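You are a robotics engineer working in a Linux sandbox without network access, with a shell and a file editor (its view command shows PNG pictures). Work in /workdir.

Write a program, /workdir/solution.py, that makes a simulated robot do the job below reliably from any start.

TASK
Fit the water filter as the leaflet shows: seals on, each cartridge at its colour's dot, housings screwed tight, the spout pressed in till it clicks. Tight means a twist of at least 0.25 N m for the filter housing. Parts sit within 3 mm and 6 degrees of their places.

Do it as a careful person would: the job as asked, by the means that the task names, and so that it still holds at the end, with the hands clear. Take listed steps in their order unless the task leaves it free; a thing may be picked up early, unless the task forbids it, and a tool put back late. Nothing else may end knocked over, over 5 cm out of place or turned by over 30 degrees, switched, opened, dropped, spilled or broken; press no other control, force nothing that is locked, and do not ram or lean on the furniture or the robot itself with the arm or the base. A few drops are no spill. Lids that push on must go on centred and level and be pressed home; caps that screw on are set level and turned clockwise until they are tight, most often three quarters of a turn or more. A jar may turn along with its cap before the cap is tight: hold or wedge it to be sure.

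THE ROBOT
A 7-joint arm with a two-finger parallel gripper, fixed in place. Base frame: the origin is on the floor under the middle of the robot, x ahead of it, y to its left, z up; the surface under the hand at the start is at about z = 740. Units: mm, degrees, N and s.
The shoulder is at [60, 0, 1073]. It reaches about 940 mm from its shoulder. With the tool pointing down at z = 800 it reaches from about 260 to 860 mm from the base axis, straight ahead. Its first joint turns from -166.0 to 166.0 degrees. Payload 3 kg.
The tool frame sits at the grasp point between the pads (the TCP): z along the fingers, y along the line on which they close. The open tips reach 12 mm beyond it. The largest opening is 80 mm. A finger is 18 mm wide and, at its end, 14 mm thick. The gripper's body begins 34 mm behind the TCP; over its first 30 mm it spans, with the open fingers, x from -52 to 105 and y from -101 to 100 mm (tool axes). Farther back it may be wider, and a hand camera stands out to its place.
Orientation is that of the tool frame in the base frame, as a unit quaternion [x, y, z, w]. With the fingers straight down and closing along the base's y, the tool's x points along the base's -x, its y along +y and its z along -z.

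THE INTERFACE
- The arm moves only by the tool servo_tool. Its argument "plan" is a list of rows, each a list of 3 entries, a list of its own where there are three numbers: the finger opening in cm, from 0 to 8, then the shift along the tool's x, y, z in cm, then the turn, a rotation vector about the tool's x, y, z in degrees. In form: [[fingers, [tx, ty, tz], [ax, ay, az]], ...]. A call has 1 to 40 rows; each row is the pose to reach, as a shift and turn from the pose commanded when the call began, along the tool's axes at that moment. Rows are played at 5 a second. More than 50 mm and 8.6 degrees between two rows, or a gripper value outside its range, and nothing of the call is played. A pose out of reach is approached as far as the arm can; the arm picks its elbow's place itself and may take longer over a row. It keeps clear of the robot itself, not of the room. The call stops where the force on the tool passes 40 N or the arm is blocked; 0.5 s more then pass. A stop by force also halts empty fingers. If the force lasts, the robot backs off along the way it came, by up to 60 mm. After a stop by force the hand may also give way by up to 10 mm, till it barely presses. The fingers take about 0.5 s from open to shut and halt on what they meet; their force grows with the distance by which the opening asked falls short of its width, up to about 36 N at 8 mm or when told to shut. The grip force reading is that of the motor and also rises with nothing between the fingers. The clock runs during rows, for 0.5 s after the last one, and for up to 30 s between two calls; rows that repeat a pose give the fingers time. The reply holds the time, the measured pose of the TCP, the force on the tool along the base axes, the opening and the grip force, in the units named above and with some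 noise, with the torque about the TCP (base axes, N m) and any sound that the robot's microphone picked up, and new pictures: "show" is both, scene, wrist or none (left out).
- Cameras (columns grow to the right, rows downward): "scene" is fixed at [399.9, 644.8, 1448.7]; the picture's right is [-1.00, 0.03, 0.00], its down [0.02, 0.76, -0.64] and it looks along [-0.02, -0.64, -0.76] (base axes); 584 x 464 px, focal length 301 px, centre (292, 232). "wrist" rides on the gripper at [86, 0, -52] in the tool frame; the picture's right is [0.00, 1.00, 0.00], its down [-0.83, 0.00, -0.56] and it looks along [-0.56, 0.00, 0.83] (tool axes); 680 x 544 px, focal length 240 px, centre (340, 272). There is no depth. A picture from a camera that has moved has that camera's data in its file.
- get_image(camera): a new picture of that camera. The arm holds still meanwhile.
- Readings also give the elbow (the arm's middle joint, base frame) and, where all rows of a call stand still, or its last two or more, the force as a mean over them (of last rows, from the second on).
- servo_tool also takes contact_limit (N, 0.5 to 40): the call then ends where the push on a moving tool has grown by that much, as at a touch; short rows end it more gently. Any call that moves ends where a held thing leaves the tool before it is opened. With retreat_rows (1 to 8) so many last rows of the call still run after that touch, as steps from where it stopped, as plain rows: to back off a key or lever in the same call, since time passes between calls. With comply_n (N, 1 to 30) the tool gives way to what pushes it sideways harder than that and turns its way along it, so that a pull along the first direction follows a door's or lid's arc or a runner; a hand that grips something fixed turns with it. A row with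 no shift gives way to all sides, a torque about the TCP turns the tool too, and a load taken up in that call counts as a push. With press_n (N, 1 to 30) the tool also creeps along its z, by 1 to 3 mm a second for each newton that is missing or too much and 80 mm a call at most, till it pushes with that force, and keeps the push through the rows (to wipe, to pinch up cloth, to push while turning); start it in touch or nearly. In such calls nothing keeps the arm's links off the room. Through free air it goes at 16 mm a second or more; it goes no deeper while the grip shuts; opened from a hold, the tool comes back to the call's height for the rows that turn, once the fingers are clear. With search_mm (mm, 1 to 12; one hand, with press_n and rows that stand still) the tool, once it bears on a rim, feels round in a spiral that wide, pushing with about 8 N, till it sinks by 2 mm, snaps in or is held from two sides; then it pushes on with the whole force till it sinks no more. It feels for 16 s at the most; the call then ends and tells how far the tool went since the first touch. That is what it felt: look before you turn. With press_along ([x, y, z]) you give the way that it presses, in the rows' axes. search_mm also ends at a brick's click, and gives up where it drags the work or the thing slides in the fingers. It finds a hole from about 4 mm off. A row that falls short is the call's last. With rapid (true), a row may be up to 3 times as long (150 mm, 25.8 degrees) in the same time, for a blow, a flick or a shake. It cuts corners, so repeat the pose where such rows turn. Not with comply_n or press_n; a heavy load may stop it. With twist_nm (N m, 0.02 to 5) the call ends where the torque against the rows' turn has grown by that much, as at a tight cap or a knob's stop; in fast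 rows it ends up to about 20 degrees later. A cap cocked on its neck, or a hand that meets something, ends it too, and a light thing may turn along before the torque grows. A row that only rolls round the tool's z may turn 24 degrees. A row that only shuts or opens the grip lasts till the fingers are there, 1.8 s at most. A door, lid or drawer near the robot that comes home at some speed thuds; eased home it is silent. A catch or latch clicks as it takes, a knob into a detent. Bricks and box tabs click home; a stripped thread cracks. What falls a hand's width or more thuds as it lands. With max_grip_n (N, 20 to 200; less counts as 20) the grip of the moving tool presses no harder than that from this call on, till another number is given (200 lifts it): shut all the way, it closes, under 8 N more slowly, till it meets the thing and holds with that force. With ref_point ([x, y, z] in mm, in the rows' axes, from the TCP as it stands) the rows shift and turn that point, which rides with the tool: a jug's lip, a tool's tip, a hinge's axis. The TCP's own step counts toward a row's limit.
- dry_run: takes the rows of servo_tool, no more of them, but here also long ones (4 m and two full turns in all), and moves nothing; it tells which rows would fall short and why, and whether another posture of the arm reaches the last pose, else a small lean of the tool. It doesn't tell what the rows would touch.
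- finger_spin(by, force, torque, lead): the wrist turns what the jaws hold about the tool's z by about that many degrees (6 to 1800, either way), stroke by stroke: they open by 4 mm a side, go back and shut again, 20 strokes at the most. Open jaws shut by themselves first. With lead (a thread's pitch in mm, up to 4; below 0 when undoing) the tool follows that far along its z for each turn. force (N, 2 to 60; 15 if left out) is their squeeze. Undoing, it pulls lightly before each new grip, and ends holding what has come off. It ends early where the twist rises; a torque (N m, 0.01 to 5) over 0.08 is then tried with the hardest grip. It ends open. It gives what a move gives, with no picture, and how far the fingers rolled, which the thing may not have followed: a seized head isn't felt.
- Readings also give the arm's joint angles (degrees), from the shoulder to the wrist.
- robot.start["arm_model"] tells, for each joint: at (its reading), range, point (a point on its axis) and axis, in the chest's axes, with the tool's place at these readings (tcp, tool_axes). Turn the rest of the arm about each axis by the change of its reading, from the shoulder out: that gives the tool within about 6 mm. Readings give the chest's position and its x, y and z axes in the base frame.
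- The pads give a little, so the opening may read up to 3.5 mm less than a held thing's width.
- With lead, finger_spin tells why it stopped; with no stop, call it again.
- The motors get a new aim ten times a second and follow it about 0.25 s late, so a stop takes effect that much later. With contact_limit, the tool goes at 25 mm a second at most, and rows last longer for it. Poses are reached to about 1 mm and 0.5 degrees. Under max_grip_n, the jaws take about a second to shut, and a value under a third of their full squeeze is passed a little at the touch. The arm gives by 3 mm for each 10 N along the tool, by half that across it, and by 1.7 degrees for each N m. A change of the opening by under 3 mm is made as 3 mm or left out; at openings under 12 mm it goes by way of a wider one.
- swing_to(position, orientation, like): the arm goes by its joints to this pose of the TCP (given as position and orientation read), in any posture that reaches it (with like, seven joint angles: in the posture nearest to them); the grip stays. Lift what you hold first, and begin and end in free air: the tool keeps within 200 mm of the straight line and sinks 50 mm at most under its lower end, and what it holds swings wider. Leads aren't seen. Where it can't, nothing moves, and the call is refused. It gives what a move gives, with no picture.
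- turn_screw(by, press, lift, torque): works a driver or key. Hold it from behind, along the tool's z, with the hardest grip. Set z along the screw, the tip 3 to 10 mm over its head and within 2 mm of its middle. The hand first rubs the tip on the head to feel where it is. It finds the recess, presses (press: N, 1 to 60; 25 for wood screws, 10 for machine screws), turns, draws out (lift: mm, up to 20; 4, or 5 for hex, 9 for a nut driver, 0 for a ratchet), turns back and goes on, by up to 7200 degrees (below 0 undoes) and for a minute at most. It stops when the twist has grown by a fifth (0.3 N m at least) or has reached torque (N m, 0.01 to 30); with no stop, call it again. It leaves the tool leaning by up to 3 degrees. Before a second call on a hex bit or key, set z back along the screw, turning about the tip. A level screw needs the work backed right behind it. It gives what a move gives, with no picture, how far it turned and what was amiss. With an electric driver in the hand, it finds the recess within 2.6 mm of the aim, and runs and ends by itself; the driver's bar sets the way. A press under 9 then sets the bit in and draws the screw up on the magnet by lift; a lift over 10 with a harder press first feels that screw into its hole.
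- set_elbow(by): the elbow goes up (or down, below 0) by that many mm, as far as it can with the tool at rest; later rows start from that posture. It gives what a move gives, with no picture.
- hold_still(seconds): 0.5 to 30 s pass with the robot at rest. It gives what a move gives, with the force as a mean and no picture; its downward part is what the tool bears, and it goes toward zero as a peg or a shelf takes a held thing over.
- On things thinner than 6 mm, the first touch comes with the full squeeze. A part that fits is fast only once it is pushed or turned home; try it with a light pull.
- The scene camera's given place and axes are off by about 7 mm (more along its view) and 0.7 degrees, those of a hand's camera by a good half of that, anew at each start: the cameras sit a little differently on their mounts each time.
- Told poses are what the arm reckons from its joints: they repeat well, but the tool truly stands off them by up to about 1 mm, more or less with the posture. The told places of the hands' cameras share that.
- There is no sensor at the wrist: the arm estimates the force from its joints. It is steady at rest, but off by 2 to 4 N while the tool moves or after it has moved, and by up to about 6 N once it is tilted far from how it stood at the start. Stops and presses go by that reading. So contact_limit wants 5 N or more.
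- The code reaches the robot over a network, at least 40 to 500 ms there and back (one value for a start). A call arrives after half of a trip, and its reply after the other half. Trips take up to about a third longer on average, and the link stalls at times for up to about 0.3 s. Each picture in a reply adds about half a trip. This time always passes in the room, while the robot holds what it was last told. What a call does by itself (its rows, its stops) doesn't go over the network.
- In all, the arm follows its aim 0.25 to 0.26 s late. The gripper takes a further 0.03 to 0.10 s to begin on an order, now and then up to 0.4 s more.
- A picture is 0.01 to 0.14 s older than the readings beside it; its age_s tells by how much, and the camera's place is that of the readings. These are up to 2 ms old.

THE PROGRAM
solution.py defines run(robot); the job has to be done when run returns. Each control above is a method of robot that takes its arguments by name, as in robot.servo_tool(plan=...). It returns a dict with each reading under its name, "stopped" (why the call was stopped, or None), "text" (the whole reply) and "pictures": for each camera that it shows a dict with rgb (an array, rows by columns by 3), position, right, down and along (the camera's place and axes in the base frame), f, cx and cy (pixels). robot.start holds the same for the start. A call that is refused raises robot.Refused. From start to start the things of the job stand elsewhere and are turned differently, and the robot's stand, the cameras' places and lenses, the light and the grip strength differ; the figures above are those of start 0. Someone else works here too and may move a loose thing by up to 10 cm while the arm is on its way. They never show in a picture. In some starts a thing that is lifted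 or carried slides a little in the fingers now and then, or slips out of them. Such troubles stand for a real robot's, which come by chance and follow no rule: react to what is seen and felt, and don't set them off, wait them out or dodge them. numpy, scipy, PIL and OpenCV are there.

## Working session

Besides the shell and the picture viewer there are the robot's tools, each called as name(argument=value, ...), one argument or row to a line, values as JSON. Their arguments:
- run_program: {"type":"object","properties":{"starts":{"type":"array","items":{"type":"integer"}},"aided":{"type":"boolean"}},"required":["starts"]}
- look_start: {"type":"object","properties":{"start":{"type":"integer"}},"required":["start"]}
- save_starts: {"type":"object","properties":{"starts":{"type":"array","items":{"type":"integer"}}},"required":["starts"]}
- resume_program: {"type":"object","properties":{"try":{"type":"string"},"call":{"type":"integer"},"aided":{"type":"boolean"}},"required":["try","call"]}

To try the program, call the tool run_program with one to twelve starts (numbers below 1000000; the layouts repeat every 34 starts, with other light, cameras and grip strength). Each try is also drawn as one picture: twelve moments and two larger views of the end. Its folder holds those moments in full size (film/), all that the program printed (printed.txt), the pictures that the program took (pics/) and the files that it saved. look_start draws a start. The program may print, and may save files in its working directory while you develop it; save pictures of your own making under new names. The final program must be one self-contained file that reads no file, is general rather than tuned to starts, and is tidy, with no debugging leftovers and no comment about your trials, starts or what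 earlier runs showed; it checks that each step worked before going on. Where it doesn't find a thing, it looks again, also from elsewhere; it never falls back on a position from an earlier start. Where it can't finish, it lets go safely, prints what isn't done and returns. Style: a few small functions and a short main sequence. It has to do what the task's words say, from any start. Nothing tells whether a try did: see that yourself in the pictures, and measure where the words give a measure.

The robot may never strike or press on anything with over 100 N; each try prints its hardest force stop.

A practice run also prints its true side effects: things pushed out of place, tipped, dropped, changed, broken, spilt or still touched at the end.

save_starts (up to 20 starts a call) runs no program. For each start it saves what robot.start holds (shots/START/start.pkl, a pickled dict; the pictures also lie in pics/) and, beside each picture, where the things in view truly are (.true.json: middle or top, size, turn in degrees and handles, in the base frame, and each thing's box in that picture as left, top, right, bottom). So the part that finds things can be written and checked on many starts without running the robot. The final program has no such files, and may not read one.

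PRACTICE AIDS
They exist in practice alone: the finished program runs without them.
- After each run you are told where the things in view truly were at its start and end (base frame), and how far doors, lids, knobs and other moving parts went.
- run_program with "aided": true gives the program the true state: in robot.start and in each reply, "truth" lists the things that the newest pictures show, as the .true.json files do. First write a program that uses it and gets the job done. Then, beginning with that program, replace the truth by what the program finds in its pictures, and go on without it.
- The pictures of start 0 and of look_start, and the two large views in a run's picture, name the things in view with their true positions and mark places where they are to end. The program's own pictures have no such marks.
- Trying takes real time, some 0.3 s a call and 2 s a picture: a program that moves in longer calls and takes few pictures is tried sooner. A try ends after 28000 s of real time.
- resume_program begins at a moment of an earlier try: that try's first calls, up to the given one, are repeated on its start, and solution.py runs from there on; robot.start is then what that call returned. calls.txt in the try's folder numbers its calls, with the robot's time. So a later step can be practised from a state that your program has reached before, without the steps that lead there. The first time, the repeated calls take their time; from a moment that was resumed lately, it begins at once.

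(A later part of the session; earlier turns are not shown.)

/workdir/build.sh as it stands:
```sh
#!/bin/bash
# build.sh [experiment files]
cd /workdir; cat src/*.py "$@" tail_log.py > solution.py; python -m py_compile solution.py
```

```bash
cd /workdir && cat src/c_see.py src/d_arm.py
```

```text
# ---------------------------------------------------------------- seeing

def ramp(value, zero, one):
    return np.clip((value - zero) / (one - zero), 0, 1)


def tints_of(rgb):
    """How far each pixel shows each tint, with the green table as the measure of the light."""
    red, green, blue = cv2.split(rgb)
    table = rgb[(green > 1.15 * np.maximum(red, blue)) & (green > 20)]
    light = np.median(table, 0) / (.68, 1, .75) if len(table) > 2000 else np.full(3, 110)
    red, green, blue = cv2.split(cv2.GaussianBlur(rgb, (0, 0), .6) / light.astype(np.float32))
    level = (red + green + blue) / 3 + .03
    tints = {"plain": ramp((green - np.maximum(red, blue)) / level, .22, .1),
             "blue": ramp((blue - green) / level, .1, .5),
             "orange": ramp((red - green) / level, .05, .3)}
    grey = tints["plain"] * (1 - tints["blue"]) * (1 - tints["orange"])
    black, value = grey * ramp(level, .6, .35), cv2.GaussianBlur(rgb.max(2), (0, 0), .6) + 3
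    thin = ramp(value / cv2.morphologyEx(value, cv2.MORPH_CLOSE, np.ones((7, 7))), .8, .55)
    streaks = grey * ramp(cv2.erode(value, np.ones((5, 5))) / cv2.dilate(value, np.ones((5, 5))), .85, .65)
    chrome = cv2.morphologyEx(streaks, cv2.MORPH_OPEN, cv2.getStructuringElement(cv2.MORPH_ELLIPSE, (5, 5)))
    return {**tints, "grey": grey, "black": black, "white": grey * ramp(level, .55, .8),
            "dark": np.maximum(black, thin), "chrome": chrome}


def sample(image, pixels):
    pixels = (pixels - .5).astype(np.float32)
    return cv2.remap(image, pixels[..., 0], pixels[..., 1], cv2.INTER_LINEAR)


def hand_boxes(opening):
    """Boxes, as low and high corner in the tool's frame, that hold the fingers, the palm and the camera."""
    gap = opening / 2
    finger = np.array([((-9, gap, -6), (9, gap + 14, 12)), ((-11, gap, -34), (11, gap + 27, -6))])
    return np.vstack([finger, np.sort(finger * (1, -1, 1), 1),
                      [((-32, -102, -105), (32, 102, -34)), ((-52, -45, -200), (50, 45, -40))],
                      [((30, -25, -110), (110, 25, -38))]])


class View:
    """A picture from the wrist camera."""

    def __init__(self, picture, tool, opening):
        self.rgb = picture["rgb"].astype(np.float32)
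        self.tints = tints_of(self.rgb)
        self.tool = tool
        self.told = np.eye(4)
        self.told[:3, :3] = Rotation.from_matrix(np.column_stack([picture[k] for k in ("right", "down", "along")])).as_matrix()
        self.told[:3, 3] = picture["position"]
        self.camera = self.told
        self.focal, self.centre = picture["f"], np.array([picture["cx"], picture["cy"]])
        self.opening = opening
        self.remount(np.eye(4))

    def remount(self, mount):
        """Takes in how the camera truly sits on the hand, and marks the pixels that the hand leaves free."""
        self.camera = self.told @ mount
        self.free = np.zeros(self.rgb.shape[:2], np.float32)
        self.free[4:-4, 4:-4] = 1
        for low, high in hand_boxes(self.opening)[:5]:
            corners = apply(inv(self.camera) @ self.tool, block(low - 2, high + 2, 1000))
            cv2.fillConvexPoly(self.free, cv2.convexHull(self.pixels(corners).astype(np.int32)), 0)

    def pixels(self, points):
        """Where points, given in the camera's frame, lie in the picture."""
        return points[..., :2] / np.maximum(points[..., 2:], 1) * self.focal + self.centre


def blend(views, tint, points, unseen=0):
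    """The mean of a tint at a grid of points, over the views that see them."""
    total, count = .05 * unseen, .05
    for view in views:
        pixels = view.pixels(apply(inv(view.camera), points))
        seen = sample(view.free, pixels)
        total, count = total + seen * sample(view.tints[tint], pixels), count + seen
    return total / count


def likeness(views, probes, where):
    """How well probes suit the views at a pose."""
    return sum(weight * blend(views, tint, apply(where, points)[None]).mean() for points, tint, weight in probes)


def grid(reach, height=0):
    ticks = np.arange(-reach, reach + 1, CELL)
    return np.stack(np.meshgrid(ticks, ticks, [height], indexing="ij"), -1)[:, :, 0]


def search(views, kind, origin, reach, allowed=None, most=1, ways=None):
    """Scores and poses, best first, at which a kind's probes suit the views, within reach of a pose on the table."""
    rim = int(max(norm(points, axis=1).max() for points, _, _ in kind.probes) / CELL) + 2
    layer = lru_cache(None)(lambda tint, z: blend(views, tint, apply(origin, grid(reach + rim * CELL, z))))
    cells, ways = grid(reach), ways or kind.stances
    size = len(cells)
    best, which = np.full((size, size), -9, np.float32), np.zeros((size, size), int)
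    for number, stance in enumerate(ways):
        score = np.zeros_like(best)
        for points, tint, weight in kind.probes:
            for i, j, k in np.round(apply(stance, points) / (CELL, CELL, 2)).astype(int) + (rim, rim, 0):
                score += weight / len(points) * layer(tint, 2 * k)[i:i + size, j:j + size]
        which[score > best] = number
        best = np.maximum(best, score)
    if allowed:
        middles = np.array([apply(stance, kind.probes[0][0].mean(0)) for stance in ways])
        best[~allowed(apply(origin, cells + middles[which]))] = -9
    for _ in range(most):
        i, j = np.unravel_index(best.argmax(), best.shape)
        yield best[i, j], origin @ nudge(cells[i, j]) @ ways[which[i, j]]
        cv2.circle(best, (int(j), int(i)), {SEAL: 16, SPOUT: 48}.get(kind, 24) // CELL, -9, -1)


def outline(pixels):
    """Spots round a cloud of pixels: the two points that each lies between, their shares, the outward normal."""
    ends = cv2.convexHull(pixels.astype(np.float32), returnPoints=False).ravel()
    ends = np.column_stack([ends, np.roll(ends, -1)])
    sides = pixels[ends[:, 1]] - pixels[ends[:, 0]]
    lengths = norm(sides, axis=1) + 1e-9
    reached = np.cumsum(lengths)
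    count = int(np.clip(reached[-1] / 3, 12, 120))
    marks = (np.arange(count) + .5) * reached[-1] / count
    side = np.searchsorted(reached, marks)
    share = (reached[side] - marks) / lengths[side]
    return ends[side], np.column_stack([share, 1 - share])[..., None], sides[side, ::-1] * (1, -1) / lengths[side, None]


def silhouette(view, kind, relative):
    """The outline of a shape at a pose in the camera's frame, as far as it shows: ends, shares, normals and tints."""
    clouds = [(points, view.pixels(apply(relative, points)), tint) for points, tint in kind.pieces]
    inside = {tint: np.zeros_like(view.free) for _, tint in kind.pieces}
    for _, pixels, tint in clouds:
        for covered in {tint, "plain"} & set(inside):
            cv2.fillConvexPoly(inside[covered], cv2.convexHull(pixels.astype(np.int32)), 1)
    found = []
    for points, pixels, tint in clouds:
        ends, shares, normals = outline(pixels)
        spots = (pixels[ends] * shares).sum(1)[None]
        seen = ((sample(view.free, spots) > .99) & (sample(inside[tint], spots + 2.5 * normals) < .5))[0]
        found.append((points[ends][seen], shares[seen], normals[seen], np.full(seen.sum(), tint)))
    return [np.concatenate(column) for column in zip(*found)]


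def edge_offsets(view, spots, normals, tints, reach, any_edge):
    """How far along its normal from each spot the picture has an edge, best one where the tint ends; nan for none."""
    steps = np.arange(-reach - 3, reach + 3.1, .5)
    line = spots[:, None] + normals[:, None] * steps[:, None]
    slope = norm(gaussian_filter1d(sample(view.rgb, line), 1.2, 1, 1), axis=2)
    shown = sum(sample(view.tints[tint], line) * (tints == tint)[:, None] for tint in set(tints))
    before, peak, after = slope[:, 5:-7], slope[:, 6:-6], slope[:, 7:-5]
    drop = shown[:, 2:-10] - shown[:, 10:-2] + any_edge * ramp(peak, 0, 8)
    merit = ((peak >= before) & (peak > after) & (drop > .25)) * drop * np.sqrt(peak)
    best = np.arange(len(spots)), merit.argmax(1)
    fine = (before - after)[best] / (2 * (before - 2 * peak + after)[best] - 1e-9)
    return np.where(merit[best] > 0, steps[6:-6][best[1]] + fine / 2, np.nan)


def match_edges(view, kind, relative, reach, any_edge=0):
    """Pairs the shape's outline with edges in the picture."""
    ends, shares, normals, tints = silhouette(view, kind, relative)
    spots = (view.pixels(apply(relative, ends)) * shares).sum(1)
    offsets = edge_offsets(view, spots, normals, tints, reach, any_edge) if len(spots) else np.zeros(0)
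    return ends, shares, normals, spots + normals * offsets[:, None]


def fit(views, kind, relative, spread, reaches=(6, 3, 2, 1.5), any_edge=0):
    """The numbers, about as large as spread, for which relative(numbers, view) lays the shape on the edges.

    Also gives the share of the outline that then lies on an edge.
    """
    def misses(units):
        return np.concatenate([
            (((view.pixels(apply(relative(units * spread, view), ends)) * shares).sum(1) - edges) * normals).sum(1)
            for view, (ends, shares, normals, edges) in zip(views, pairs)])

    units, unit = np.zeros(len(spread)), np.eye(len(spread))
    for reach in reaches:
        pairs = [match_edges(view, kind, relative(units * spread, view), reach, any_edge) for view in views]
        for _ in range(4):
            left = np.nan_to_num(misses(units))
            slopes = np.array([np.nan_to_num(misses(units + 1e-3 * change)) - left for change in unit]) / 1e-3
            weighted = slopes / (max(.4, reach / 4) ** 2 + left ** 2)
            units = units - np.linalg.solve(weighted @ slopes.T + 5 * unit, weighted @ left + 5 * units)
    left = np.abs(misses(units))
    return units * spread, np.sum(left < 1) / max(len(left), 30)


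# ---------------------------------------------------------------- the arm

class Arm:
    """The robot, moved from pose to pose."""

    def __init__(self, robot):
        self.robot = robot
        self.model = {key: np.array(value, float) for key, value in robot.start["arm_model"].items()}
        self.chest = nudge(robot.start["chest position"])
        self.shoulder = apply(self.chest, self.model["point"][0]) * (1, 1, 0)
        self.opening = 80
        self.mount = np.eye(4)
        self.note(robot.start)

    def note(self, reply):
        self.reply, self.width = reply, reply["width"]
        self.tool = nudge(reply["position"], Rotation.from_quat(reply["orientation"]).as_rotvec(degrees=True))
        return reply

    def bearing(self, where):
        return bearing(where[:3, 3] - self.shoulder)

    def polar(self, direction, radius, height):
        return self.shoulder + apply(pose(spin=direction), (radius, 0, height))

    def forward(self, joints):
        """The tool's pose at these joint angles, and how it changes with each; a turn counts at 200 mm."""
        chain, points, axes = self.chest, [], []
        for angle, point, axis in zip(joints - self.model["at"], self.model["point"], self.model["axis"]):
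            points.append(apply(chain, point))
            axes.append(chain[:3, :3] @ axis)
            chain = chain @ nudge(point, axis * angle) @ nudge(-point)
        tool = chain @ nudge(self.model["tcp"], Rotation.from_matrix(self.model["tool_axes"].T).as_rotvec(degrees=True))
        return tool, np.radians(np.hstack([np.cross(axes, tool[:3, 3] - points), 200 * np.array(axes)]).T)

    def posture(self, goal, joints=None):
        """Joint angles, with the elbow up and well within their ranges, that reach the goal; else None."""
        if joints is None:
            roll = self.bearing(goal) - bearing(goal[:3, 1]) + 90
            joints = np.array([self.bearing(goal), 20, 0, 110, 0, 50, (roll + 225) % 360 - 225])
        low, high = self.model["range"].T + [(10, 10, 10, 32, 10, 12, 4), (-10, -10, -10, -10, -10, -10, -4)]
        for _ in range(40):
            tool, change = self.forward(joints)
            error = np.r_[goal[:3, 3] - tool[:3, 3], 200 * np.radians(turn_of(goal @ inv(tool)))]
            undo = change.T @ inv(change @ change.T + 1e-3 * np.eye(6))
            step = undo @ error - (np.eye(7) - undo @ change) @ (joints * (0, 0, .6, 0, .1, 0, 0))
            if norm(error) < .5 and norm(step) < .5:
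                break
            joints = np.clip(joints + step / max(1, norm(step) / 25), low, high)
        return joints if norm(error) < 2 else None

    def aloft(self, tool, height=CLEAR):
        """A pose above a pose, and as much nearer and more upright as it has to be for the arm to reach it."""
        above = raised(tool, max(0, height - tool[2, 3]))
        easy = downward(self.polar(self.bearing(tool), 560, above[2, 3]), bearing(tool[:3, 1]) - 90)
        return next((row for row in [above] + between(above, easy, 15, 5) if self.posture(row) is not None), easy)

    def arc(self, start, goal):
        """Poses on the way that the joints take from start to goal."""
        first, last = self.posture(start, np.array(self.reply["joint angles"])), self.posture(goal)
        if first is None or last is None:
            return None
        count = int(abs(last - first).max() / 12) + 1
        return [start] + [self.forward(first + (last - first) * k / count)[0] for k in range(1, count)] + [goal]

    def call(self, control, **arguments):
        """Uses one of the robot's controls. Gives why it stopped, or None."""
        try:
            return self.note(getattr(self.robot, control)(**arguments))["stopped"]
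        except self.robot.Refused as refusal:
            raise Trouble(refusal) from refusal

    def swing(self, goal):
        joints, orientation = self.posture(goal), Rotation.from_matrix(goal[:3, :3]).as_quat()
        if joints is None:
            raise Trouble("a pose is out of reach")
        try:
            stopped = self.call("swing_to", position=goal[:3, 3].tolist(), orientation=orientation.tolist(), like=joints.tolist())
        except Trouble:
            way = self.arc(self.tool, goal)
            stopped = self.move(*way) if way else "there is no way to a pose"
        if stopped:
            raise Trouble(stopped)

    def play(self, poses, **options):
        ways = [inv(self.tool) @ goal for goal in poses]
        plan = [[self.opening / 10, (way[:3, 3] / 10).tolist(), turn_of(way).tolist()] for way in ways]
        return self.call("servo_tool", plan=plan, **options)

    def move(self, *goals, **options):
        """Goes straight from goal to goal, and raises Trouble if it is stopped."""
        rows = [row for a, b in zip((self.tool, *goals), goals) for row in between(a, b)]
        for k in range(0, len(rows), 20):
            stopped = self.play(rows[k:k + 20], **options)
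            if stopped:
                raise Trouble(stopped)

    def settle(self, goal):
        for _ in range(3):
            if distance(self.tool, goal) > .5 or norm(turn_of(inv(self.tool) @ goal)) > .3:
                self.move(goal)

    def feel(self, goal):
        """Goes toward the goal, slowly at the end, till it meets something. Tells whether it did."""
        rows = between(self.tool, goal, 1.5)
        return bool(self.play(rows[-9::-12][::-1] + rows[-8:], contact_limit=7))

    def press(self, force, poses=None, **options):
        """Presses straight down, on the spot unless poses are given."""
        self.play(poses or [self.tool] * 10, press_n=force, press_along=(-self.tool[2, :3]).tolist(), **options)

    def rise(self):
        if self.tool[2, 3] < CLEAR - 3:
            self.move(self.aloft(self.tool))

    def hover(self, goal):
        """Brings the empty hand to a pose from above."""
        self.rise()
        self.swing(self.aloft(goal))
        self.move(goal)

    def jaws(self, opening, **options):
        self.opening = opening
        self.play([self.tool] * 3, **options)

    def look(self):
        self.play([self.tool] * 2, show="wrist")
        view = View(self.reply["pictures"]["wrist"], self.tool, self.width)
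        view.remount(self.mount)
        return view

    def look_from(self, goal):
        self.swing(goal)
        return self.look()
```

```bash
cd /workdir && cat src/e_find.py src/f_plan.py
```

```text
# ---------------------------------------------------------------- finding things

def refine(views, kind, guess, spread, **options):
    """The pose near the guess, moved along the base's axes, that suits the pictures best, and how well."""
    def moved(numbers):
        return nudge(guess[:3, 3] + numbers[:3], numbers[3:]) @ nudge(-guess[:3, 3]) @ guess

    numbers, support = fit(views, kind, lambda x, view: inv(view.camera) @ moved(x), np.array(spread), **options)
    return moved(numbers), support


def locate(views, kind, guess, **options):
    """The same for a loose thing, which may be the other way round or, if nothing else suits, lean on something."""
    lies = 45 < lean_of(guess) < 135
    turned = pose(guess[:3, 3], bearing(-guess[:3, 2]), lean_of(guess)) if lies else guess @ pose(lean=180)
    spin = 0 if kind is SEAL and lean_of(guess) < 5 else 20
    where, support = guess, -1
    for reaches, lead in ((), 0), ((20, 14, 9), .1):
        for start in [guess, turned] if kind is HOUSING else [guess]:
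            flat, better = refine(views, kind, start, (20, 20, 0, 0, 0, spin), reaches=(*reaches, 6, 3, 2, 1.5), **options)
            if better > support + lead:
                where, support = flat, better
    if support < (.6 if kind in CANS else .85) and kind.grips:
        leaning, better = refine(views, kind, where, (20, 20, 10, 15, 15, spin), **options)
        if better > support + .12 and Thing(kind, leaning).points()[:, 2].min() > TABLE - 3:
            where, support = leaning, better
    return pose(where[:3, 3], bearing(where[:3, 2]), lean_of(where)) if lies and kind in CANS else where, support


def on_table(where):
    return pose((*where[:2, 3], TABLE), bearing(where[:3, 0]))


def spot_head(arm):
    """The head's rough pose, looked for from ever more directions."""
    ahead = arm.bearing(arm.tool)
    for radius, aside in product((460, 580), (0, 40, -40, 80, -80, 120, -120)):
        direction = np.clip(ahead + aside, -150, 150)
        view = arm.look_from(downward(arm.polar(direction, radius, TABLE + 300), direction))
        for _, guess in search([view], HEAD, on_table(arm.tool), 560, most=2):
            head, support = refine([view], HEAD, guess, (20, 20, 4, .5, .5, 10))
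            if support > .6:
                return on_table(head)
    raise Trouble("the filter head was not found")


def circle(arm, head):
    """Close views from all sides of the head."""
    stops = (-30, 200, -90), (-30, 160, 0), (90, 200, 0), (90, 200, 90), (0, 160, 180), (90, 200, 180)
    return [arm.look_from(downward(apply(head, (along, 0, height)), arm.bearing(head) + spin)) for along, height, spin in stops]


def sweep(arm, head, shift=0):
    """Views of the whole table, from the far side and from the near side."""
    ahead = arm.bearing(head) + shift
    far = [downward(arm.polar(ahead + aside, 700, TABLE + 290), ahead + aside + 180, -18) for aside in (28, 0, -34)]
    near = [downward(arm.polar(ahead + aside, 470, TABLE + 290), ahead + aside) for aside in (-34, 0, 24)]
    return [arm.look_from(goal) for goal in far + near]


def calibrate(arm, views, rough):
    """The head's exact pose. Finds, along with it, how the camera truly sits on the hand."""
    def head(numbers):
        return rough @ pose((*numbers[:2], 0), numbers[2])

    numbers, support = fit(views, HEAD, lambda x, view: inv(view.told @ nudge(x[3:6], x[6:])) @ head(x),
                           np.array([20, 20, 5, 8, 8, 8, 1, 1, 1]), (14, 9, 5, 3, 2, 1.5))
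    print('calib', numbers.round(2), round(support, 2))  # DEV
    if support < .6:
        raise Trouble("the filter head could not be measured")
    arm.mount = nudge(numbers[3:6], numbers[6:])
    for view in views:
        view.remount(arm.mount)
    return head(numbers)


def read_dots(views, head):
    """The colours of the dots, pin by pin."""
    dots = np.array([[apply(head @ pin, DOT) for pin in PINS]])
    shown = {tint: blend(views, tint, dots)[0] for tint in CARTRIDGES}
    return max(permutations(CARTRIDGES), key=lambda order: sum(shown[tint][k] for k, tint in enumerate(order)))


def table_edges(views, head):
    """The green table's outline, as rows (a, b, c) for which a x + b y + c is the distance beyond an edge."""
    cells = apply(head, grid(720))
    green = cv2.erode((blend(views, "plain", cells, 1) < .4).astype(np.uint8), np.ones((5, 5)))
    labels = cv2.connectedComponents(green)[1]
    return ConvexHull(cells[labels == np.bincount(labels[labels > 0]).argmax(), :2]).equations


def look_down(arm, spot):
    """A view from straight above a spot on the table."""
    camera = downward(spot + (0, 0, 300), bearing(spot - arm.shoulder) + 180, -18)
    arm.hover(arm.aloft(camera @ nudge(-CAMERA)))
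    return arm.look()


def look_into(arm, holder):
    """The pose of a spout that is upright in the stand or in the head's socket, and whether there is one."""
    seat, tint = (SPOUT.stances[0], "orange") if holder.kind is STAND else (raised(SOCKET, 30), "blue")
    views = [look_down(arm, on_table(holder.pose @ seat)[:3, 3])]
    if holder.kind is STAND:
        holder.pose = locate(views, STAND, holder.pose)[0]
    where = max(spun(holder.pose @ seat, 1), key=lambda way: likeness(views, NECK_FROM_ABOVE, way))
    bare_mouth = likeness(views, [(rod(7.5, 21, 21), tint, 1)], where)
    print('   spout in', holder.kind.name, round(likeness(views, NECK_FROM_ABOVE, where), 2), round(bare_mouth, 2), TRUTH(arm, SPOUT, where))  # DEV
    return where, likeness(views, NECK_FROM_ABOVE, where) > .2 and bare_mouth < .35


class Bench:
    """What is on the table."""

    def __init__(self, arm):
        self.arm = arm
        rough = spot_head(arm)
        close, wide = circle(arm, rough), sweep(arm, rough)
        self.head = Thing(HEAD, calibrate(arm, close + wide, rough))
        self.dots = read_dots(close, self.head.pose)
        self.edges = table_edges(wide, self.head.pose)
        self.fitted, self.loose, self.held, self.origin = [], [], None, None
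        self.mishap = False     # whether anything has failed
        self.misses = []        # the tool's poses in failed grips
        self.doubtful = []      # parts that a failed try may have left at their seats
        self.update(wide)

    def inset(self, points):
        """How far points lie within the table's edges."""
        return -(points[..., :2] @ self.edges[:, :2].T + self.edges[:, 2]).max(-1)

    def is_clear(self, points):
        """Whether points lie over the table and beside the leaflet."""
        to_leaflet = apply(inv(self.leaflet.pose), points)
        return (self.inset(points) > 12) & ((abs(to_leaflet[..., 0]) > 220) | (to_leaflet[..., 1] < -5))

    def is_open(self, points):
        """Whether they lie beside the head, too."""
        return self.is_clear(points) & (abs(apply(inv(self.head.pose), points)[..., :2] - (30, -8)) > (165, 58)).any(-1)

    def on_pin(self, where):
        return lean_of(where) < 30 and any(norm((inv(self.head.pose @ pin) @ where)[:2, 3]) < 7 for pin in PINS)

    def on_rest(self, seal):
        """The rest on which a seal lies flat, or None."""
        return next((rest for rest in self.of(REST) if lean_of(seal.pose) < 5
                     and (abs((inv(rest.pose) @ seal.pose)[:3, 3] - (0, 0, 14)) < (120, 8, 2.5)).all()), None)

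    def find(self, kind, wide, close):
        """The loose things of a kind: on the open table in the wide views, in any way near the head in the close ones."""
        wanted, matches, found = kind.count - sum(thing.kind is kind for thing in self.fitted), [], []
        searches = [(wide, search(wide, kind, self.head.pose, 640, self.is_open, kind.count + 3))]
        fallen = [[*kind.stances, *kind.askew]] + [[raised(kind.stances[0], 30)]] * (kind in CANS)
        for ways in fallen if close else ():
            searches += [(close, search(close, kind, self.head.pose @ nudge((40, 50, 0)), 280, self.is_clear, kind.count + 3, ways))]
        for views, guesses in searches if wanted else ():
            for score, guess in guesses:
                faint = kind is SPOUT or views is close and kind in CARTRIDGES.values()
                where, support = locate(views, kind, guess, any_edge=.3 * faint)
                print('   cand', kind.name, where[:3, 3], round(lean_of(where)), round(score, 2), round(support, 2)) if VERBOSE else 0  # DEV
                if support > .35 and score * support > .09 and not self.on_pin(where):
                    matches.append((score * support, where))
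        for _, where in sorted(matches, key=lambda match: -match[0]):
            if all(distance(where, other.pose) > (18 if kind is SEAL else 30) for other in found):
                found.append(Thing(kind, where))
        return found[:wanted]

    def look_over(self, shift=0):
        self.arm.opening = 80
        self.arm.rise()
        wide = sweep(self.arm, self.head.pose, shift)
        spots = apply(self.head.pose, [(-160, -40, 0), (0, -40, 0), (160, -40, 0), (160, 150, 0), (0, 150, 0), (-160, 150, 0)])
        self.update(wide, [look_down(self.arm, spot) for spot in spots if self.mishap])

    def update(self, wide, close=()):
        self.leaflet = Thing(LEAFLET, next(search(wide, LEAFLET, self.head.pose @ nudge((0, 240, 0)), 160))[1])
        self.loose = [thing for kind in (REST, STAND, SEAL, *CANS) for thing in self.find(kind, wide, close)]
        upright = [look_into(self.arm, holder) for holder in self.of(STAND) + [self.head] * self.mishap]
        self.loose += [Thing(SPOUT, where) for where, seen in upright if seen] or self.find(SPOUT, wide, close)
        print('   loose', [(t.kind.name[:3], *apply(inv(self.head.pose), t.pose[:3, 3]).round().astype(int).tolist(), round(lean_of(t.pose))) for t in self.loose])  # DEV
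        for seal in self.of(SEAL):
            rest = self.on_rest(seal)
            if rest:
                along = (inv(rest.pose) @ seal.pose)[0, 3]
                seal.pose = pose((*seal.pose[:2, 3], TABLE + 14), bearing(rest.pose[:3, 0]) + np.copysign(90, along))

    def of(self, kind):
        return [thing for thing in self.loose if thing.kind is kind]

    def things(self):
        return [self.head, self.leaflet] + self.fitted + self.doubtful + self.loose


# ---------------------------------------------------------------- planning

def gap(points, boxes):
    """The least distance from points to boxes."""
    points = points[norm(points, axis=1) < 260]
    beyond = np.maximum(abs(points[:, None] - boxes.mean(1)) - (boxes[:, 1] - boxes[:, 0]) / 2, 0)
    return norm(beyond, axis=2).min(initial=50)


class Room:
    """Tells how far the hand, and what it holds, keep from the things on the table."""

    def __init__(self, things, opening, touched=(), spare=0):
        """The fingers may come near the touched things, and with their tips by spare nearer to any other."""
        self.boxes = hand_boxes(opening)
        self.tips, self.corners = (np.vstack([block(*box, 1000) for box in part]) for part in np.split(self.boxes, [4]))
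        self.boxes[:4] -= (0, 0, spare)
        self.all = np.vstack([thing.points() for thing in things])
        self.untouched = np.vstack([thing.points() for thing in things if thing not in touched])

    def __call__(self, tool, held=None):
        if apply(tool, self.tips)[:, 2].min() < TABLE - 1:
            return 0
        gaps = [gap(apply(inv(tool), self.untouched), self.boxes[:4]), gap(apply(inv(tool), self.all), self.boxes[4:]),
                apply(tool, self.corners)[:, 2].min() - TABLE]
        if held:
            own = Thing(held.kind, np.eye(4)).points()
            gaps.append(gap(apply(inv(tool @ held.pose), self.all), np.array([[own.min(0), own.max(0)]])))
        return min(gaps)


def is_handy(kind, where, grip):
    """Whether the tool points down well enough and, on a lying part, has its fingers side by side."""
    tool = where @ grip
    return lean_of(tool) > 123 and (kind is SEAL or is_upright(where) or abs(tool[2, 1]) < .1)


def effort(arm, room, tool, rise):
    """How awkward it is to work at a pose, and the wrist's roll there; infinite where it can't be done."""
    look = backed(tool, BACK)
    clear = min(map(room, (tool, backed(tool, 25), backed(tool, 50), look, raised(look, 60), raised(tool, rise / 2))))
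    joints = arm.posture(tool) if clear > 3 else None
    if joints is None or any(arm.posture(near, joints) is None for near in (look, raised(tool, rise))):
        return np.inf, 0
    strains = 16 - clear, 58 - joints[3], abs(joints[4]) - 40, 10 - joints[5], abs(joints[6] + 45) - 142
    return np.maximum(strains, 0) @ (4, 1.5, .5, 1, 6), joints[6]


def choose(bench, part, start, goals, grips):
    """The easiest grip on a part that lies at start, and goal for it; or None."""
    arm, kind = bench.arm, part.kind
    others = [thing for thing in bench.things() if thing is not part]
    spaced = [seal for seal in bench.of(SEAL) if distance(seal.pose, part.pose) > 75]
    touched = bench.of(REST) + spaced if kind is SEAL and bench.on_rest(part) else ()
    rooms = Room(others, kind.opening, touched, 4 * (kind is SEAL)), Room(others, kind.widths[1] + 12, [bench.head])
    known = {}

    def cost(end, tool):
        key = end, (tool.round(1) + 0).tobytes()
        if key not in known:
            known[key] = effort(arm, rooms[end], tool, kind.rise)
        return known[key]

    def misses(tool):
        return sum(distance(tool, miss) < 15 and abs(np.diag(inv(miss) @ tool)).min() > .94 for miss in bench.misses)

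    pairs = [(360 - lean_of(start @ grip) - lean_of(goal @ grip), grip, goal)
             for grip in grips if is_handy(kind, start, grip) for goal in goals if is_handy(kind, goal, grip)]
    best, chosen = np.inf, None
    for tilts, grip, goal in sorted(pairs, key=lambda pair: pair[0]):
        first, roll = cost(0, start @ grip) if tilts / 2 < best else (np.inf, 0)
        if tilts / 2 + first < best:
            second, last_roll = cost(1, goal @ grip)
            total = tilts / 2 + first + second + abs(last_roll - roll) / 20 + abs(last_roll + 45) / 40 + 60 * misses(start @ grip)
            if total < best:
                best, chosen = total, (grip, goal)
    if chosen: print('   choose', kind.name[:3], round(best), ' '.join('%d/%d/%d' % (180 - lean_of(t), abs(np.degrees(np.arcsin(t[2, 1]))) + .5, round(bearing(t[:3, 1]) - 90 - arm.bearing(t)) % 360) for t in (start @ chosen[0], chosen[1] @ chosen[0])))  # DEV
    return chosen


def free_spots(bench, part, count=3):
    """Clear places on the table, handy for the arm and near the part, as poses."""
    arm = bench.arm
    spots = np.array([arm.polar(arm.bearing(part.pose) + aside, radius, TABLE) for aside in range(-70, 71, 3) for radius in range(420, 701, 20)])
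    clear = cKDTree(np.vstack([thing.points()[:, :2] for thing in bench.things() if thing is not part])).query(spots[:, :2])[0]
    merit = np.minimum(np.minimum(clear, bench.inset(spots)), 130) - norm(spots - part.pose[:3, 3], axis=1) / 12
    merit -= abs(norm((spots - arm.shoulder)[:, :2], axis=1) - 540) / 8
    found = []
    for _ in range(count):
        found.append(spots[merit.argmax()])
        merit[norm(spots - found[-1], axis=1) < 70] = -np.inf
    return [nudge(spot) for spot in found]


def standing(bench, part):
    """Poses in which a part would stand upright, in its stand or on a free spot."""
    spots = [stand.pose for stand in bench.of(STAND)] if part.kind is SPOUT else free_spots(bench, part)
    return [goal for spot in spots for goal in spun(spot @ part.kind.stances[0])]


def can_be_stood(bench, part, ways):
    """Those of the ways to lie from which a part can be stood up."""
    return [way for way in ways if choose(bench, part, way, standing(bench, part), part.kind.grips)]


def lying(bench, part):
    """Poses on free spots in which a cartridge or a housing would lie handily."""
    return can_be_stood(bench, part, [spot @ pose(spin=bench.arm.bearing(spot) + side) @ part.kind.stances[1]
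                                      for spot in free_spots(bench, part) for side in (-70, 70)])


def pinches(part, skews=(0,), rolls=(0,)):
    """Grips from above on a seal or the spout that lies anyhow; a tilted hand takes it with the pads' lower corners."""
    found, tilts, depths = [], (0, -20, 20, -35, 35), (1.5, 6) if part.kind is SEAL else (4, 8)
    for hold, flip, skew, tilt, roll, depth in product(part.kind.holds, (0, 180), skews, tilts, rolls, depths):
        spot = part.pose @ hold
        inward = (part.pose - spot)[:3, 3] * (1, 1, 0) * (part.kind is SEAL) * abs(skew) / 200
        tool = downward(spot[:3, 3] + inward, bearing(spot[:3, 0]) + flip + skew, tilt) @ nudge(turn=(roll, 0, 0))
        corner = np.array([9 * np.sign(-tool[2, 0] * abs(tilt)), 0, 12])
        tool = tool @ nudge(-corner * (.6, 0, 1))
        if abs(spot[2, 0]) < (.5 if part.kind is SEAL else .75):
            found.append(inv(part.pose) @ raised(tool, spot[2, 3] - depth - apply(tool, corner)[2]))
    return found


def tipping(bench, part):
    """Poses just above free spots from which a seal or the spout, let go, sinks flat and lies handily."""
    attitude, sides = nudge(-part.pose[:3, 3]) @ part.pose, (-70, 70)
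    if part.kind is SEAL:
        level = np.cross(attitude[:3, 2], (0, 0, np.copysign(1, attitude[2, 2])))
        attitude, sides = nudge(turn=level * max(0, 25 - abs(lean_of(attitude) - 90))) @ attitude, range(0, 360, 45)
    points = Thing(part.kind, attitude).points()
    hung = nudge((*-points.mean(0)[:2], 5 - points[:, 2].min())) @ attitude
    ways = [spot @ pose(spin=bench.arm.bearing(spot) + side - bearing(hung[:3, 2])) @ hung
            for spot in free_spots(bench, part) for side in sides]
    return ways if part.kind is SEAL else can_be_stood(bench, part, ways) or ways


def moves(bench, parts, seats):
    """Parts with goals and grips, from the most wanted on: to a seat, else to a handier place."""
    yield from ((part, seats, part.kind.grips) for part in parts if lean_of(part.pose) < 25)
    yield from ((part, standing(bench, part), part.kind.grips) for part in parts if part.kind is not SEAL)
    yield from ((part, lying(bench, part), part.kind.grips) for part in parts if part.kind in CANS)
    fallen = [part for part in parts if part.kind.holds and not bench.on_rest(part)]
    for slants in (), ((-22, 0, 22), (-12, 0, 12)):
        yield from ((part, tipping(bench, part), pinches(part, *slants)) for part in fallen)


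def clearing_moves(bench, parts):
    """The same for taking a neighbour of the parts out of the way."""
    apart = {other: min(distance(other.pose, part.pose) for part in parts)
             for other in bench.loose if other.kind in CANS and other not in parts}
    return ((other, standing(bench, other), other.kind.grips) for other in sorted(apart, key=apart.get) if apart[other] < 170)


def first_move(bench, options):
    """The first of these parts that can be moved, with its grip and its goal; or None."""
    for part, goals, grips in options:
        chosen = choose(bench, part, part.pose, goals, grips)
        if chosen:
            return part, *chosen


def pokes(arm, part, direction):
    """Poses, the most upright first, in which the shut fingers reach down into a lying part."""
    leans = [(0, 0, 0)] + [tilt * pose(spin=direction + side)[:3, 0] for tilt in (15, 30, 45) for side in range(0, 360, 45)]
    heights, shifts = {SPOUT: ([1.5], [0, -30, 30, -55]), HOUSING: ([8, 34], [0])}.get(part.kind, ([8], [0]))
    for lean, spin, height, shift in product(leans, range(0, 360, 45), heights, shifts):
        attitude = nudge(turn=lean) @ downward((0, 0, 0), direction + spin)
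        spot = part.points().mean(0) + shift * part.pose[:3, 2] - 12 * attitude[:3, 2]
        spot[2] = TABLE + height - apply(attitude, block((-9, -14, 12), (9, 14, 12), 30))[:, 2].min()
        if arm.posture(nudge(spot) @ attitude) is not None:
            yield nudge(spot) @ attitude


def pushes(bench, part):
    """Ways to push a lying part into the open with the shut fingers: how awkward, the tool's first pose and its last."""
    others, points = [thing for thing in bench.things() if thing is not part], part.points()
    before, after = Room(bench.things(), 0), Room(others, 0)
    crowd = cKDTree(after.all[:, :2])
    for direction in bearing(part.pose[:3, 2]) + np.arange(0, 360, 45 if part.kind is SPOUT else 90):
        way = pose(spin=direction)[:3, 0]
        space = [min(crowd.query(swept[:, :2])[0].min(), bench.inset(swept).min(), 50)
                 for swept in (points + way * gone for gone in (0, 20, 40, 60))]
        if space[-1] < space[0] + 15 or min(space) < space[0] - 2:
            continue
        for poke in pokes(bench.arm, part, direction):
            line = [nudge(-way * back) @ poke for back in range(-30, 100, 3)]
            gaps = [gap(apply(inv(tool), points), after.boxes) for tool in line]
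            first = next((line[k] for k in range(np.argmin(gaps), len(line)) if gaps[k] > 6), poke)
            last = nudge(way * 66) @ first
            if all(after(row) > 3 for row in between(first, last, 15)):
                cost = effort(bench.arm, before, first, 40)[0] + effort(bench.arm, after, last, 40)[0]
                if cost < np.inf:
                    yield cost + 1.5 * (180 - lean_of(first)) - 3 * space[-1], first, last
```

```bash
cd /workdir && cat src/g_act.py src/z_dev.py tail_log.py
```

```text
# ---------------------------------------------------------------- handling

def close_on(arm, kind, tool):
    """Goes in to a pose and shuts the fingers there."""
    arm.opening = kind.opening
    arm.move(backed(tool, 45), contact_limit=12)
    arm.settle(backed(tool, 45))
    if not arm.feel(tool):
        arm.settle(tool)
    if distance(arm.tool, tool) > 4:
        raise Trouble(f"the hand met something on its way to the {kind.name}")
    for squeeze in sorted({20, kind.squeeze}):
        arm.jaws(0, max_grip_n=squeeze)
    if not kind.widths[0] < arm.width < kind.widths[1]:
        raise Trouble(f"the grip on the {kind.name} reads {arm.width} mm")


def look_closely(bench, part, grip):
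    """Brings the open hand over a part. Gives the part's exact pose, and whether it was seen there."""
    arm, above = bench.arm, backed(part.pose @ grip, BACK)
    arm.opening = 80
    if part.kind is SPOUT and is_upright(part.pose):
        found = look_into(arm, bench.head if distance(part.pose, bench.head.pose @ SOCKET) < 40 else bench.of(STAND)[0])
        arm.hover(above)
        return found
    arm.hover(above)
    where, support = locate([arm.look()], part.kind, part.pose, any_edge=.3)
    print('   support', round(support, 2))  # DEV
    return where, support > (.4 if part.kind is SPOUT else .5)


def take(bench, part, grip):
    """Picks a part up, unless a close look shows that it lies otherwise. Tells whether it did."""
    arm, kind, expected = bench.arm, part.kind, part.pose
    where, seen = look_closely(bench, part, grip)
    print('   take', kind.name, where[:3, 3], 'moved', where[:3, 3] - part.pose[:3, 3], TRUTH(arm, kind, where))  # DEV
    if not seen:
        raise Trouble(f"the {kind.name} is not where it was")
    part.pose = where
    if distance(where @ grip, expected @ grip) > 12 or where[:3, 2] @ expected[:3, 2] < .95:
        return False
    bench.misses.append(where @ grip)
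    close_on(arm, kind, where @ grip)
    bench.misses.pop()
    bench.loose.remove(part)
    missed = inv(arm.tool) @ where @ grip
    centred = nudge(missed[:3, 3] * (kind is not SEAL, 0, 1), turn_of(missed) * (0, 1, 0))
    bench.held, bench.origin = Thing(kind, centred @ inv(grip)), where
    arm.move(raised(arm.tool, kind.rise))
    return True


def carry(bench, goal):
    """Takes the held part to a pose of the tool, no higher than it has to."""
    arm = bench.arm
    room = Room(bench.things(), arm.width)
    for height in range(TABLE, CLEAR + 100, 15):
        way = arm.arc(arm.aloft(arm.tool, height), arm.aloft(goal, height))
        if way and all(room(row, bench.held) > 12 for a, b in zip(way, way[1:]) for row in between(a, b, 15, 5)):
            print('   carry at', height)  # DEV
            return arm.move(*way, goal)
    raise Trouble("there is no free way for the part")


def measure_held(arm, held):
    """Looks at how a cartridge or a housing sits in the fingers. A slide is believed only if it suits clearly better."""
    def slid(numbers):
        return nudge(numbers[:3], numbers[3:]) @ held.pose

    def attempt(play, *reaches):
        return fit(views, held.kind, lambda x, view: inv(view.camera) @ view.tool @ slid(x),
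                   np.array([play, .7, play, .7, play, 1]), (*reaches, 4, 2, 1.5), any_edge=.3)

    views = [arm.look()]
    near = attempt(1)
    far = max(attempt(6, 12, 7), attempt(6, 30, 30, 20, 12, 7), key=lambda found: found[1])
    numbers, support = far if far[1] > max(.55, near[1] + .1) else near
    print('   held', numbers, round(near[1], 2), round(far[1], 2), TRUTH(arm, held.kind, arm.tool @ slid(numbers)))  # DEV
    if support < .45 and far[1] < .45:
        raise Trouble(f"the {held.kind.name} has slid far in the fingers")
    held.pose = slid(numbers)


def lower(bench, goal):
    """Carries the held part over a pose and sets it down there. If it bears on a rim, it is tried a little aside."""
    arm, held, kind = bench.arm, bench.held, bench.held.kind
    carry(bench, raised(goal, kind.rise) @ inv(held.pose))
    for along, across in ((0, 0), (2, 0), (-2, 0), (0, 2), (0, -2), (4, 0), (-4, 0)):
        if kind in CANS:
            measure_held(arm, held)
        if kind is SPOUT: arm.look()  # DEV
        tool = goal @ inv(held.pose)
        tool[:3, 3] += apply(pose(spin=bearing(tool[:3, 1])), (across, along, 0))
        arm.settle(raised(tool, kind.rise))
        arm.feel(raised(tool, -4))
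        short = (arm.tool - tool)[2, 3]
        print('   lowered', (arm.tool - tool)[:3, 3], arm.reply['force'], TRUTH(arm, kind, arm.tool @ held.pose))  # DEV
        if arm.width < kind.widths[0]:
            raise Trouble(f"the {kind.name} slipped out of the fingers")
        if short < kind.slack:
            return
        arm.move(raised(arm.tool, kind.rise - short))
    raise Trouble(f"the {kind.name} does not go down to its place")


def release(bench):
    arm = bench.arm
    arm.jaws(min(80, arm.width + 16))
    bench.held = None
    arm.move(backed(arm.tool, BACK))


def push_clear(bench, parts):
    """Pushes one of the parts that lie hemmed in into the open. Tells whether there was a way to."""
    arm, ways = bench.arm, [way for part in parts if part.kind is not SEAL and not is_upright(part.pose) for way in pushes(bench, part)]
    if ways:
        cost, first, last = min(ways, key=lambda way: way[0])
        print('   push', cost, first[:3, 3], last[:3, 3], lean_of(first))  # DEV
        arm.opening = 0
        arm.hover(backed(first, BACK))
        arm.move(first, last, contact_limit=12)
        arm.move(backed(between(last, first, 10)[0], BACK))
        bench.look_over()
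    return bool(ways)


def bring(bench, kind, seats=()):
    """Sets a part of a kind down at one of the seats, after what other moves that takes. The fingers stay shut.

    Without seats, it stands all parts of the kind upright.
    """
    for _ in range(12):
        parts = [part for part in bench.of(kind) if seats or not is_upright(part.pose)]
        if not parts and seats:
            raise Trouble(f"no {kind.name} was found")
        if not parts:
            return
        parts.sort(key=lambda part: lean_of(part.pose) + (inv(bench.head.pose) @ part.pose)[0, 3] / 10)
        move = first_move(bench, moves(bench, parts, seats))
        if not move and push_clear(bench, parts):
            continue
        move = move or first_move(bench, clearing_moves(bench, parts))
        if not move:
            break
        part, grip, goal = move
        if not take(bench, part, grip):
            continue
        lower(bench, goal)
        if any(goal is seat for seat in seats):
            return
        release(bench)
        bench.loose.append(Thing(part.kind, goal))
        if part.kind not in CANS:
            bench.look_over()
    raise Trouble(f"there is no way to take the {kind.name}")


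def let_go(bench):
    """Frees the hand and takes it up. What it still holds goes back to where it was, or is eased down on the spot."""
    arm = bench.arm
    arm.play([arm.tool] * 5)
    if bench.held and arm.width > bench.held.kind.widths[0]:
        try:
            arm.move(raised(arm.tool, 20))
            lower(bench, bench.origin)
        except Trouble:
            arm.feel(raised(arm.tool, TABLE + 12 - arm.tool[2, 3]))
    if arm.opening < 80:
        release(bench)
    arm.opening = 80
    arm.rise()


# ---------------------------------------------------------------- the steps

def over(arm, seat, height):
    """A handy pose for the tool, pointing down over a seat."""
    return downward(apply(seat, (0, 0, height)), arm.bearing(seat) + 45)


def inspect(bench, kind, seat):
    """Looks whether a part is at its seat at all, and whether it is home there."""
    sway, views = 8 if kind is SEAL else 1, [bench.arm.look()]
    near, far = (refine(views, kind, seat, (.7, .7, 5, sway, sway, 0), reaches=(*reaches, 3, 2, 1.5), any_edge=.3)
                 for reaches in ((), (10, 6)))
    where, support = max(near, far, key=lambda found: found[1])
    print('   inspect', kind.name, (where - seat)[:3, 3], round(lean_of(where), 1), round(support, 2), TRUTH(bench.arm, kind, seat))  # DEV
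    return support > .5, support > .5 and distance(where, seat) < 2.5 and lean_of(where) < 4.5 + sway / 2


def is_there(bench, kind, seat):
    """Whether a part has come to its seat before; that is looked into only after a mishap."""
    if not bench.mishap:
        return False
    bench.arm.hover(over(bench.arm, seat, 110))
    return inspect(bench, kind, seat)[0]


def draw_back(arm):
    """Takes the fingers off a seal before they open wide."""
    arm.move(raised(arm.tool, 25))
    arm.opening = 80
    arm.move(backed(arm.tool, 50))


def put_seal(bench, kind, seat):
    """Lets a seal drop round its boss and, if it hangs, works it down with the finger tips."""
    arm = bench.arm
    if not is_there(bench, kind, seat):
        bring(bench, kind, spun(raised(seat, 17)))
        arm.opening = 12
        arm.play([nudge((*(arm.tool - seat)[:2, 3] / 8, 1)) @ arm.tool] * 4)
        bench.held = None
        draw_back(arm)
    for spin in (0, 60, -60):
        there, home = inspect(bench, kind, seat)
        if home or not there:
            return home
        tool = over(arm, seat, 14) @ pose(spin=spin)
        arm.opening = 47
        arm.hover(raised(tool, 45))
        arm.settle(raised(tool, 45))
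        arm.feel(raised(tool, 9)) or arm.feel(tool)
        print('   pushed', (arm.tool - tool)[:3, 3], TRUTH(arm, kind, seat))  # DEV
        if distance(arm.tool, tool) > 2.5:
            arm.press(8, [arm.tool @ pose(spin=turn) for turn in (0, 10, 20, 10, 0, -10, -20, -10, 0)])
        print('   pressed', (arm.tool - tool)[:3, 3], TRUTH(arm, kind, seat))  # DEV
        draw_back(arm)
    return inspect(bench, kind, seat)[1]


def put_cartridge(bench, kind, seat):
    """Sets a cartridge on its pin. The housings are stood up first, as fitted parts would leave no room for that."""
    if all(thing.kind is SEAL for thing in bench.fitted):
        bring(bench, HOUSING)
    if not is_there(bench, kind, seat):
        bring(bench, kind, spun(seat))
        release(bench)
    return inspect(bench, kind, seat)[1]


def put_housing(bench, kind, seat):
    """Sets a housing on its thread and screws it down till it is tight."""
    arm = bench.arm
    if not is_there(bench, kind, seat):
        bring(bench, kind, spun(raised(seat, 6)))
    if bench.held and lean_of(arm.tool) < 177:
        release(bench)
    if not bench.held:
        arm.hover(over(arm, seat, 95))
        close_on(arm, kind, over(arm, seat, 45))
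    bench.held = None
    tight = any("torque" in (arm.call("finger_spin", by=400, force=20, torque=.4, lead=3) or "") for _ in range(4))
    arm.opening = 72
    arm.move(backed(arm.tool, BACK))
    return tight and inspect(bench, kind, seat)[1]


def put_spout(bench, kind, seat):
    """Puts the spout in its socket and presses ever harder till it clicks."""
    arm = bench.arm
    bring(bench, kind, [seat])
    for force in (15, 20, 25, 30, None):
        if force:
            arm.press(force)
        else:
            arm.play(between(arm.tool, raised(arm.tool, -8), .4))
        print('   press', force, arm.tool[:3, 3], arm.reply.get('heard'), arm.reply['force'], TRUTH(arm, kind, seat))  # DEV
        if arm.reply.get("heard"):
            release(bench)
            return True
    return False


def steps(bench):
    """The leaflet's steps, each a list of jobs: what does the job, the kind of part and its seat."""
    head = bench.head.pose
    pins = [head @ pin for pin in PINS]
    return [[(put_seal, SEAL, raised(pin, 32)) for pin in pins],
            [(put_cartridge, CARTRIDGES[tint], raised(pin, 81)) for pin, tint in zip(pins, bench.dots)],
            [(put_housing, HOUSING, raised(pin, 85)) for pin in pins],
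            [(put_spout, SPOUT, head @ SOCKET @ pose((0, 0, 30), -90))]]


def work_through(bench, jobs):
    """Does the jobs of a step. After a failure it looks over the table anew, and that job waits till last."""
    for attempt, shift in enumerate(ATTEMPTS):
        try:
            if attempt:
                let_go(bench)
                bench.look_over(shift)
            while jobs:
                put, kind, seat = jobs[0]
                print(f'[{len(_LOG)}]', kind.name)  # DEV
                bench.doubtful = [thing for thing in bench.doubtful if thing.pose is not seat]
                if not put(bench, kind, seat):
                    raise Trouble(f"the {kind.name} is not home")
                bench.fitted.append(Thing(kind, seat))
                jobs.pop(0)
            return
        except Trouble as trouble:
            print(f"A try failed: {trouble}")
            bench.arm.look()  # DEV
            bench.mishap = True
            bench.doubtful.append(Thing(*jobs[0][1:]))
            jobs.append(jobs.pop(0))
    raise Trouble("too many tries failed")


def survey(arm):
    """What is on the table, looked for anew if the head is not made out."""
    for _ in range(2):
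        with suppress(Trouble):
            return Bench(arm)
    return Bench(arm)


def run(robot):
    arm, bench, left = Arm(robot), None, ["seals", "cartridges", "housings", "spout"]
    try:
        bench = survey(arm)
        _STATE.update(head=bench.head.pose, mount=arm.mount)  # DEV
        for jobs in steps(bench):
            work_through(bench, jobs)
            left.pop(0)
    except Trouble as trouble:
        print(f"Not done: {', '.join(left)} ({trouble})")
    if bench:
        with suppress(Trouble):
            let_go(bench)




def TRUTH(arm, kind, where):  # DEV
    c = apply(where, (28, 0, 71.3)) if kind is SPOUT else where[:3, 3]  # DEV
    ts = [t for t in arm.reply.get('truth') or [] if t['name'].endswith(kind.name)]  # DEV
    if not ts: return ''  # DEV
    t = min(ts, key=lambda t: norm(c - t['centre']))  # DEV
    return 'T%s tilt %s/%.0f' % ((t['centre'] - c).round(1), t['tilt'], lean_of(where)) + (' yaw %.1f' % ((t['yaw'] - 90 - bearing(where[:3, 0]) + 180) % 360 - 180) if kind is SPOUT else '')  # DEV

# ======== dev logging
import pickle as _pk, traceback as _tb, time as _time
np.set_printoptions(precision=2,suppress=True,linewidth=170)
_LOG=[]; _STATE={}
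import builtins as _bi
def print(*a,**k):
    with open('dbg.txt','a') as f: _bi.print(*a,file=f)
    if not str(a[0]).startswith((' ','[','calib')): _bi.print(*[str(x)[-300:] for x in a])
class _Proxy:
    def __init__(s,r): s._r=r; s.start=r.start; s.Refused=r.Refused
    def __getattr__(s,n):
        f=getattr(s._r,n)
        def g(**k):
            try: r=f(**k)
            except s._r.Refused as e:
                print('REFUSED',n,e); raise
            e={a:b for a,b in r.items() if a!='pictures'}; e['call']=n; e['args']=k
            e['pictures']={c:{a:b for a,b in p.items() if a!='rgb'} for c,p in r.get('pictures',{}).items()}
            _LOG.append(e)
            if r.get('stopped') or r.get('heard'): print('   #%d'%len(_LOG),n,np.array(r.get('position')),r.get('width'),str(r.get('stopped'))[:90],r.get('heard') or '')
            return r
        return g
_main=globals().get('experiment') or run
def run(robot):
    try: _main(_Proxy(robot))
    except Exception: print('CRASH',_tb.format_exc())
    _pk.dump({'log':_LOG,'state':_STATE,'start':{a:b for a,b in robot.start.items() if a!='pictures'}},open('log.pkl','wb'))
```

```bash
cd /workdir && ./build.sh && cat plan.py | head -60 && (export OMP_NUM_THREADS=1 OPENBLAS_NUM_THREADS=1; nohup python plan.py 0123 > plan13.txt 2>&1 &) ; tail -5 plan12.txt
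```

```text
"""dev: dry planning on all layouts.  plan.py steps [starts]"""
from rl import *
import io,contextlib
from functools import partial
LAY=pickle.load(open('lay.pkl','rb')); KINDS={k.name:k for k in (REST,STAND,SEAL,HOUSING,SPOUT,*CARTRIDGES.values())}
def bench_of(i):
    D=LAY[i]; b=Bench.__new__(Bench); b.head=Thing(HEAD,D['head']); b.leaflet=Thing(LEAFLET,D['leaflet']); b.dots=('white','black','orange'); b.edges=D['edges']
    b.fitted=[]; b.held=None; b.mishap=False; b.misses=[]; b.doubtful=[]; b.loose=[Thing(KINDS[n],w.copy()) for n,w in D['things']]
    for rest, seal in product(b.of(REST), b.of(SEAL)):
        seal.pose = pose(seal.pose[:3, 3], bearing(rest.pose[:3, 0]) + np.copysign(90, (inv(rest.pose) @ seal.pose)[0, 3]))
    class R: start=D['start']
    b.arm=Arm(R); return b
import re
def dry(i,which):
    b=bench_of(i); t0=time.time(); out=['%d'%i]; G=globals(); f=io.StringIO()
    def take_(bench,part,grip):
        choose(bench,part,part.pose,[GOAL[0]]) if 0 else 0
        out.append(f.getvalue().splitlines()[-1].split('choose ')[1]); bench.loose.remove(part); return True
    def push_(bench,parts):
        ways=[(w,part) for part in parts if not is_upright(part.pose) for w in pushes(bench,part)]
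        if ways:
            (c,a,z),part=min(ways,key=lambda w:w[0][0]); part.pose=nudge((z-a)[:3,3]*60/66)@part.pose
            out.append('PUSH %d h%d t%d'%(c,a[2,3]-TABLE,180-lean_of(a)))
        return bool(ways)
    B=bring.__globals__; B.update(take=take_,lower=lambda *a:0,release=lambda *a:0,push_clear=push_)
    with contextlib.redirect_stdout(f):
      for k,st in enumerate(steps(b)):
        todo=[(kk,s) for p,kk,s in st]; n=0
        while todo and n<5:
            n+=1; kind,seat=todo.pop(0)
            if str(k) not in which: b.loose.remove(b.of(kind)[0]); b.fitted.append(Thing(kind,seat)); continue
            goals=[seat] if kind is SPOUT else spun(raised(seat,{SEAL:17,HOUSING:6}.get(kind,0)))
            try:
                if k==1 and n==1: bring(b,HOUSING)
                bring(b,kind,goals); b.fitted.append(Thing(kind,seat))
            except Trouble as t: out.append('!!'+str(t)[:16]); todo.append((kind,seat))
    return re.sub(r' \d+/\d+/\d+ \d+/\d+/\d+','',' |'.join(out))+' %.0fs'%(time.time()-t0)
if __name__=='__main__':
    from multiprocessing import Pool
    ids=[int(a) for a in sys.argv[2:]] or range(34)
    with Pool(2) as p:
        for o in p.imap(partial(dry,which=sys.argv[1]),ids): print(o,flush=True)
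29 |hou 57 |hou 7 |hou 55 |hou 57 |whi 39 |bla 5 |ora 0 |hou 0 |hou 0 |hou 0 |spo 6 17s
30 |hou 54 |hou 2 |hou 55 |whi 0 |bla 1 |ora 2 |hou 0 |hou 35 |hou 1 |spo 32 18s
31 |hou 75 |hou 36 |hou 91 |hou 55 |whi 0 |bla 64 |ora 0 |hou 0 |hou 0 |hou 0 |spo 7 19s
32 |hou 67 |hou 128 |hou 10 |hou 96 |whi 0 |bla 15 |ora 0 |hou 0 |hou 0 |hou 0 |spo 7 11s
33 |hou 5 |hou 57 |hou 9 |hou 96 |hou 64 |whi 0 |bla 0 |ora 1 |hou 0 |hou 0 |hou 0 |spo 5 22s
```

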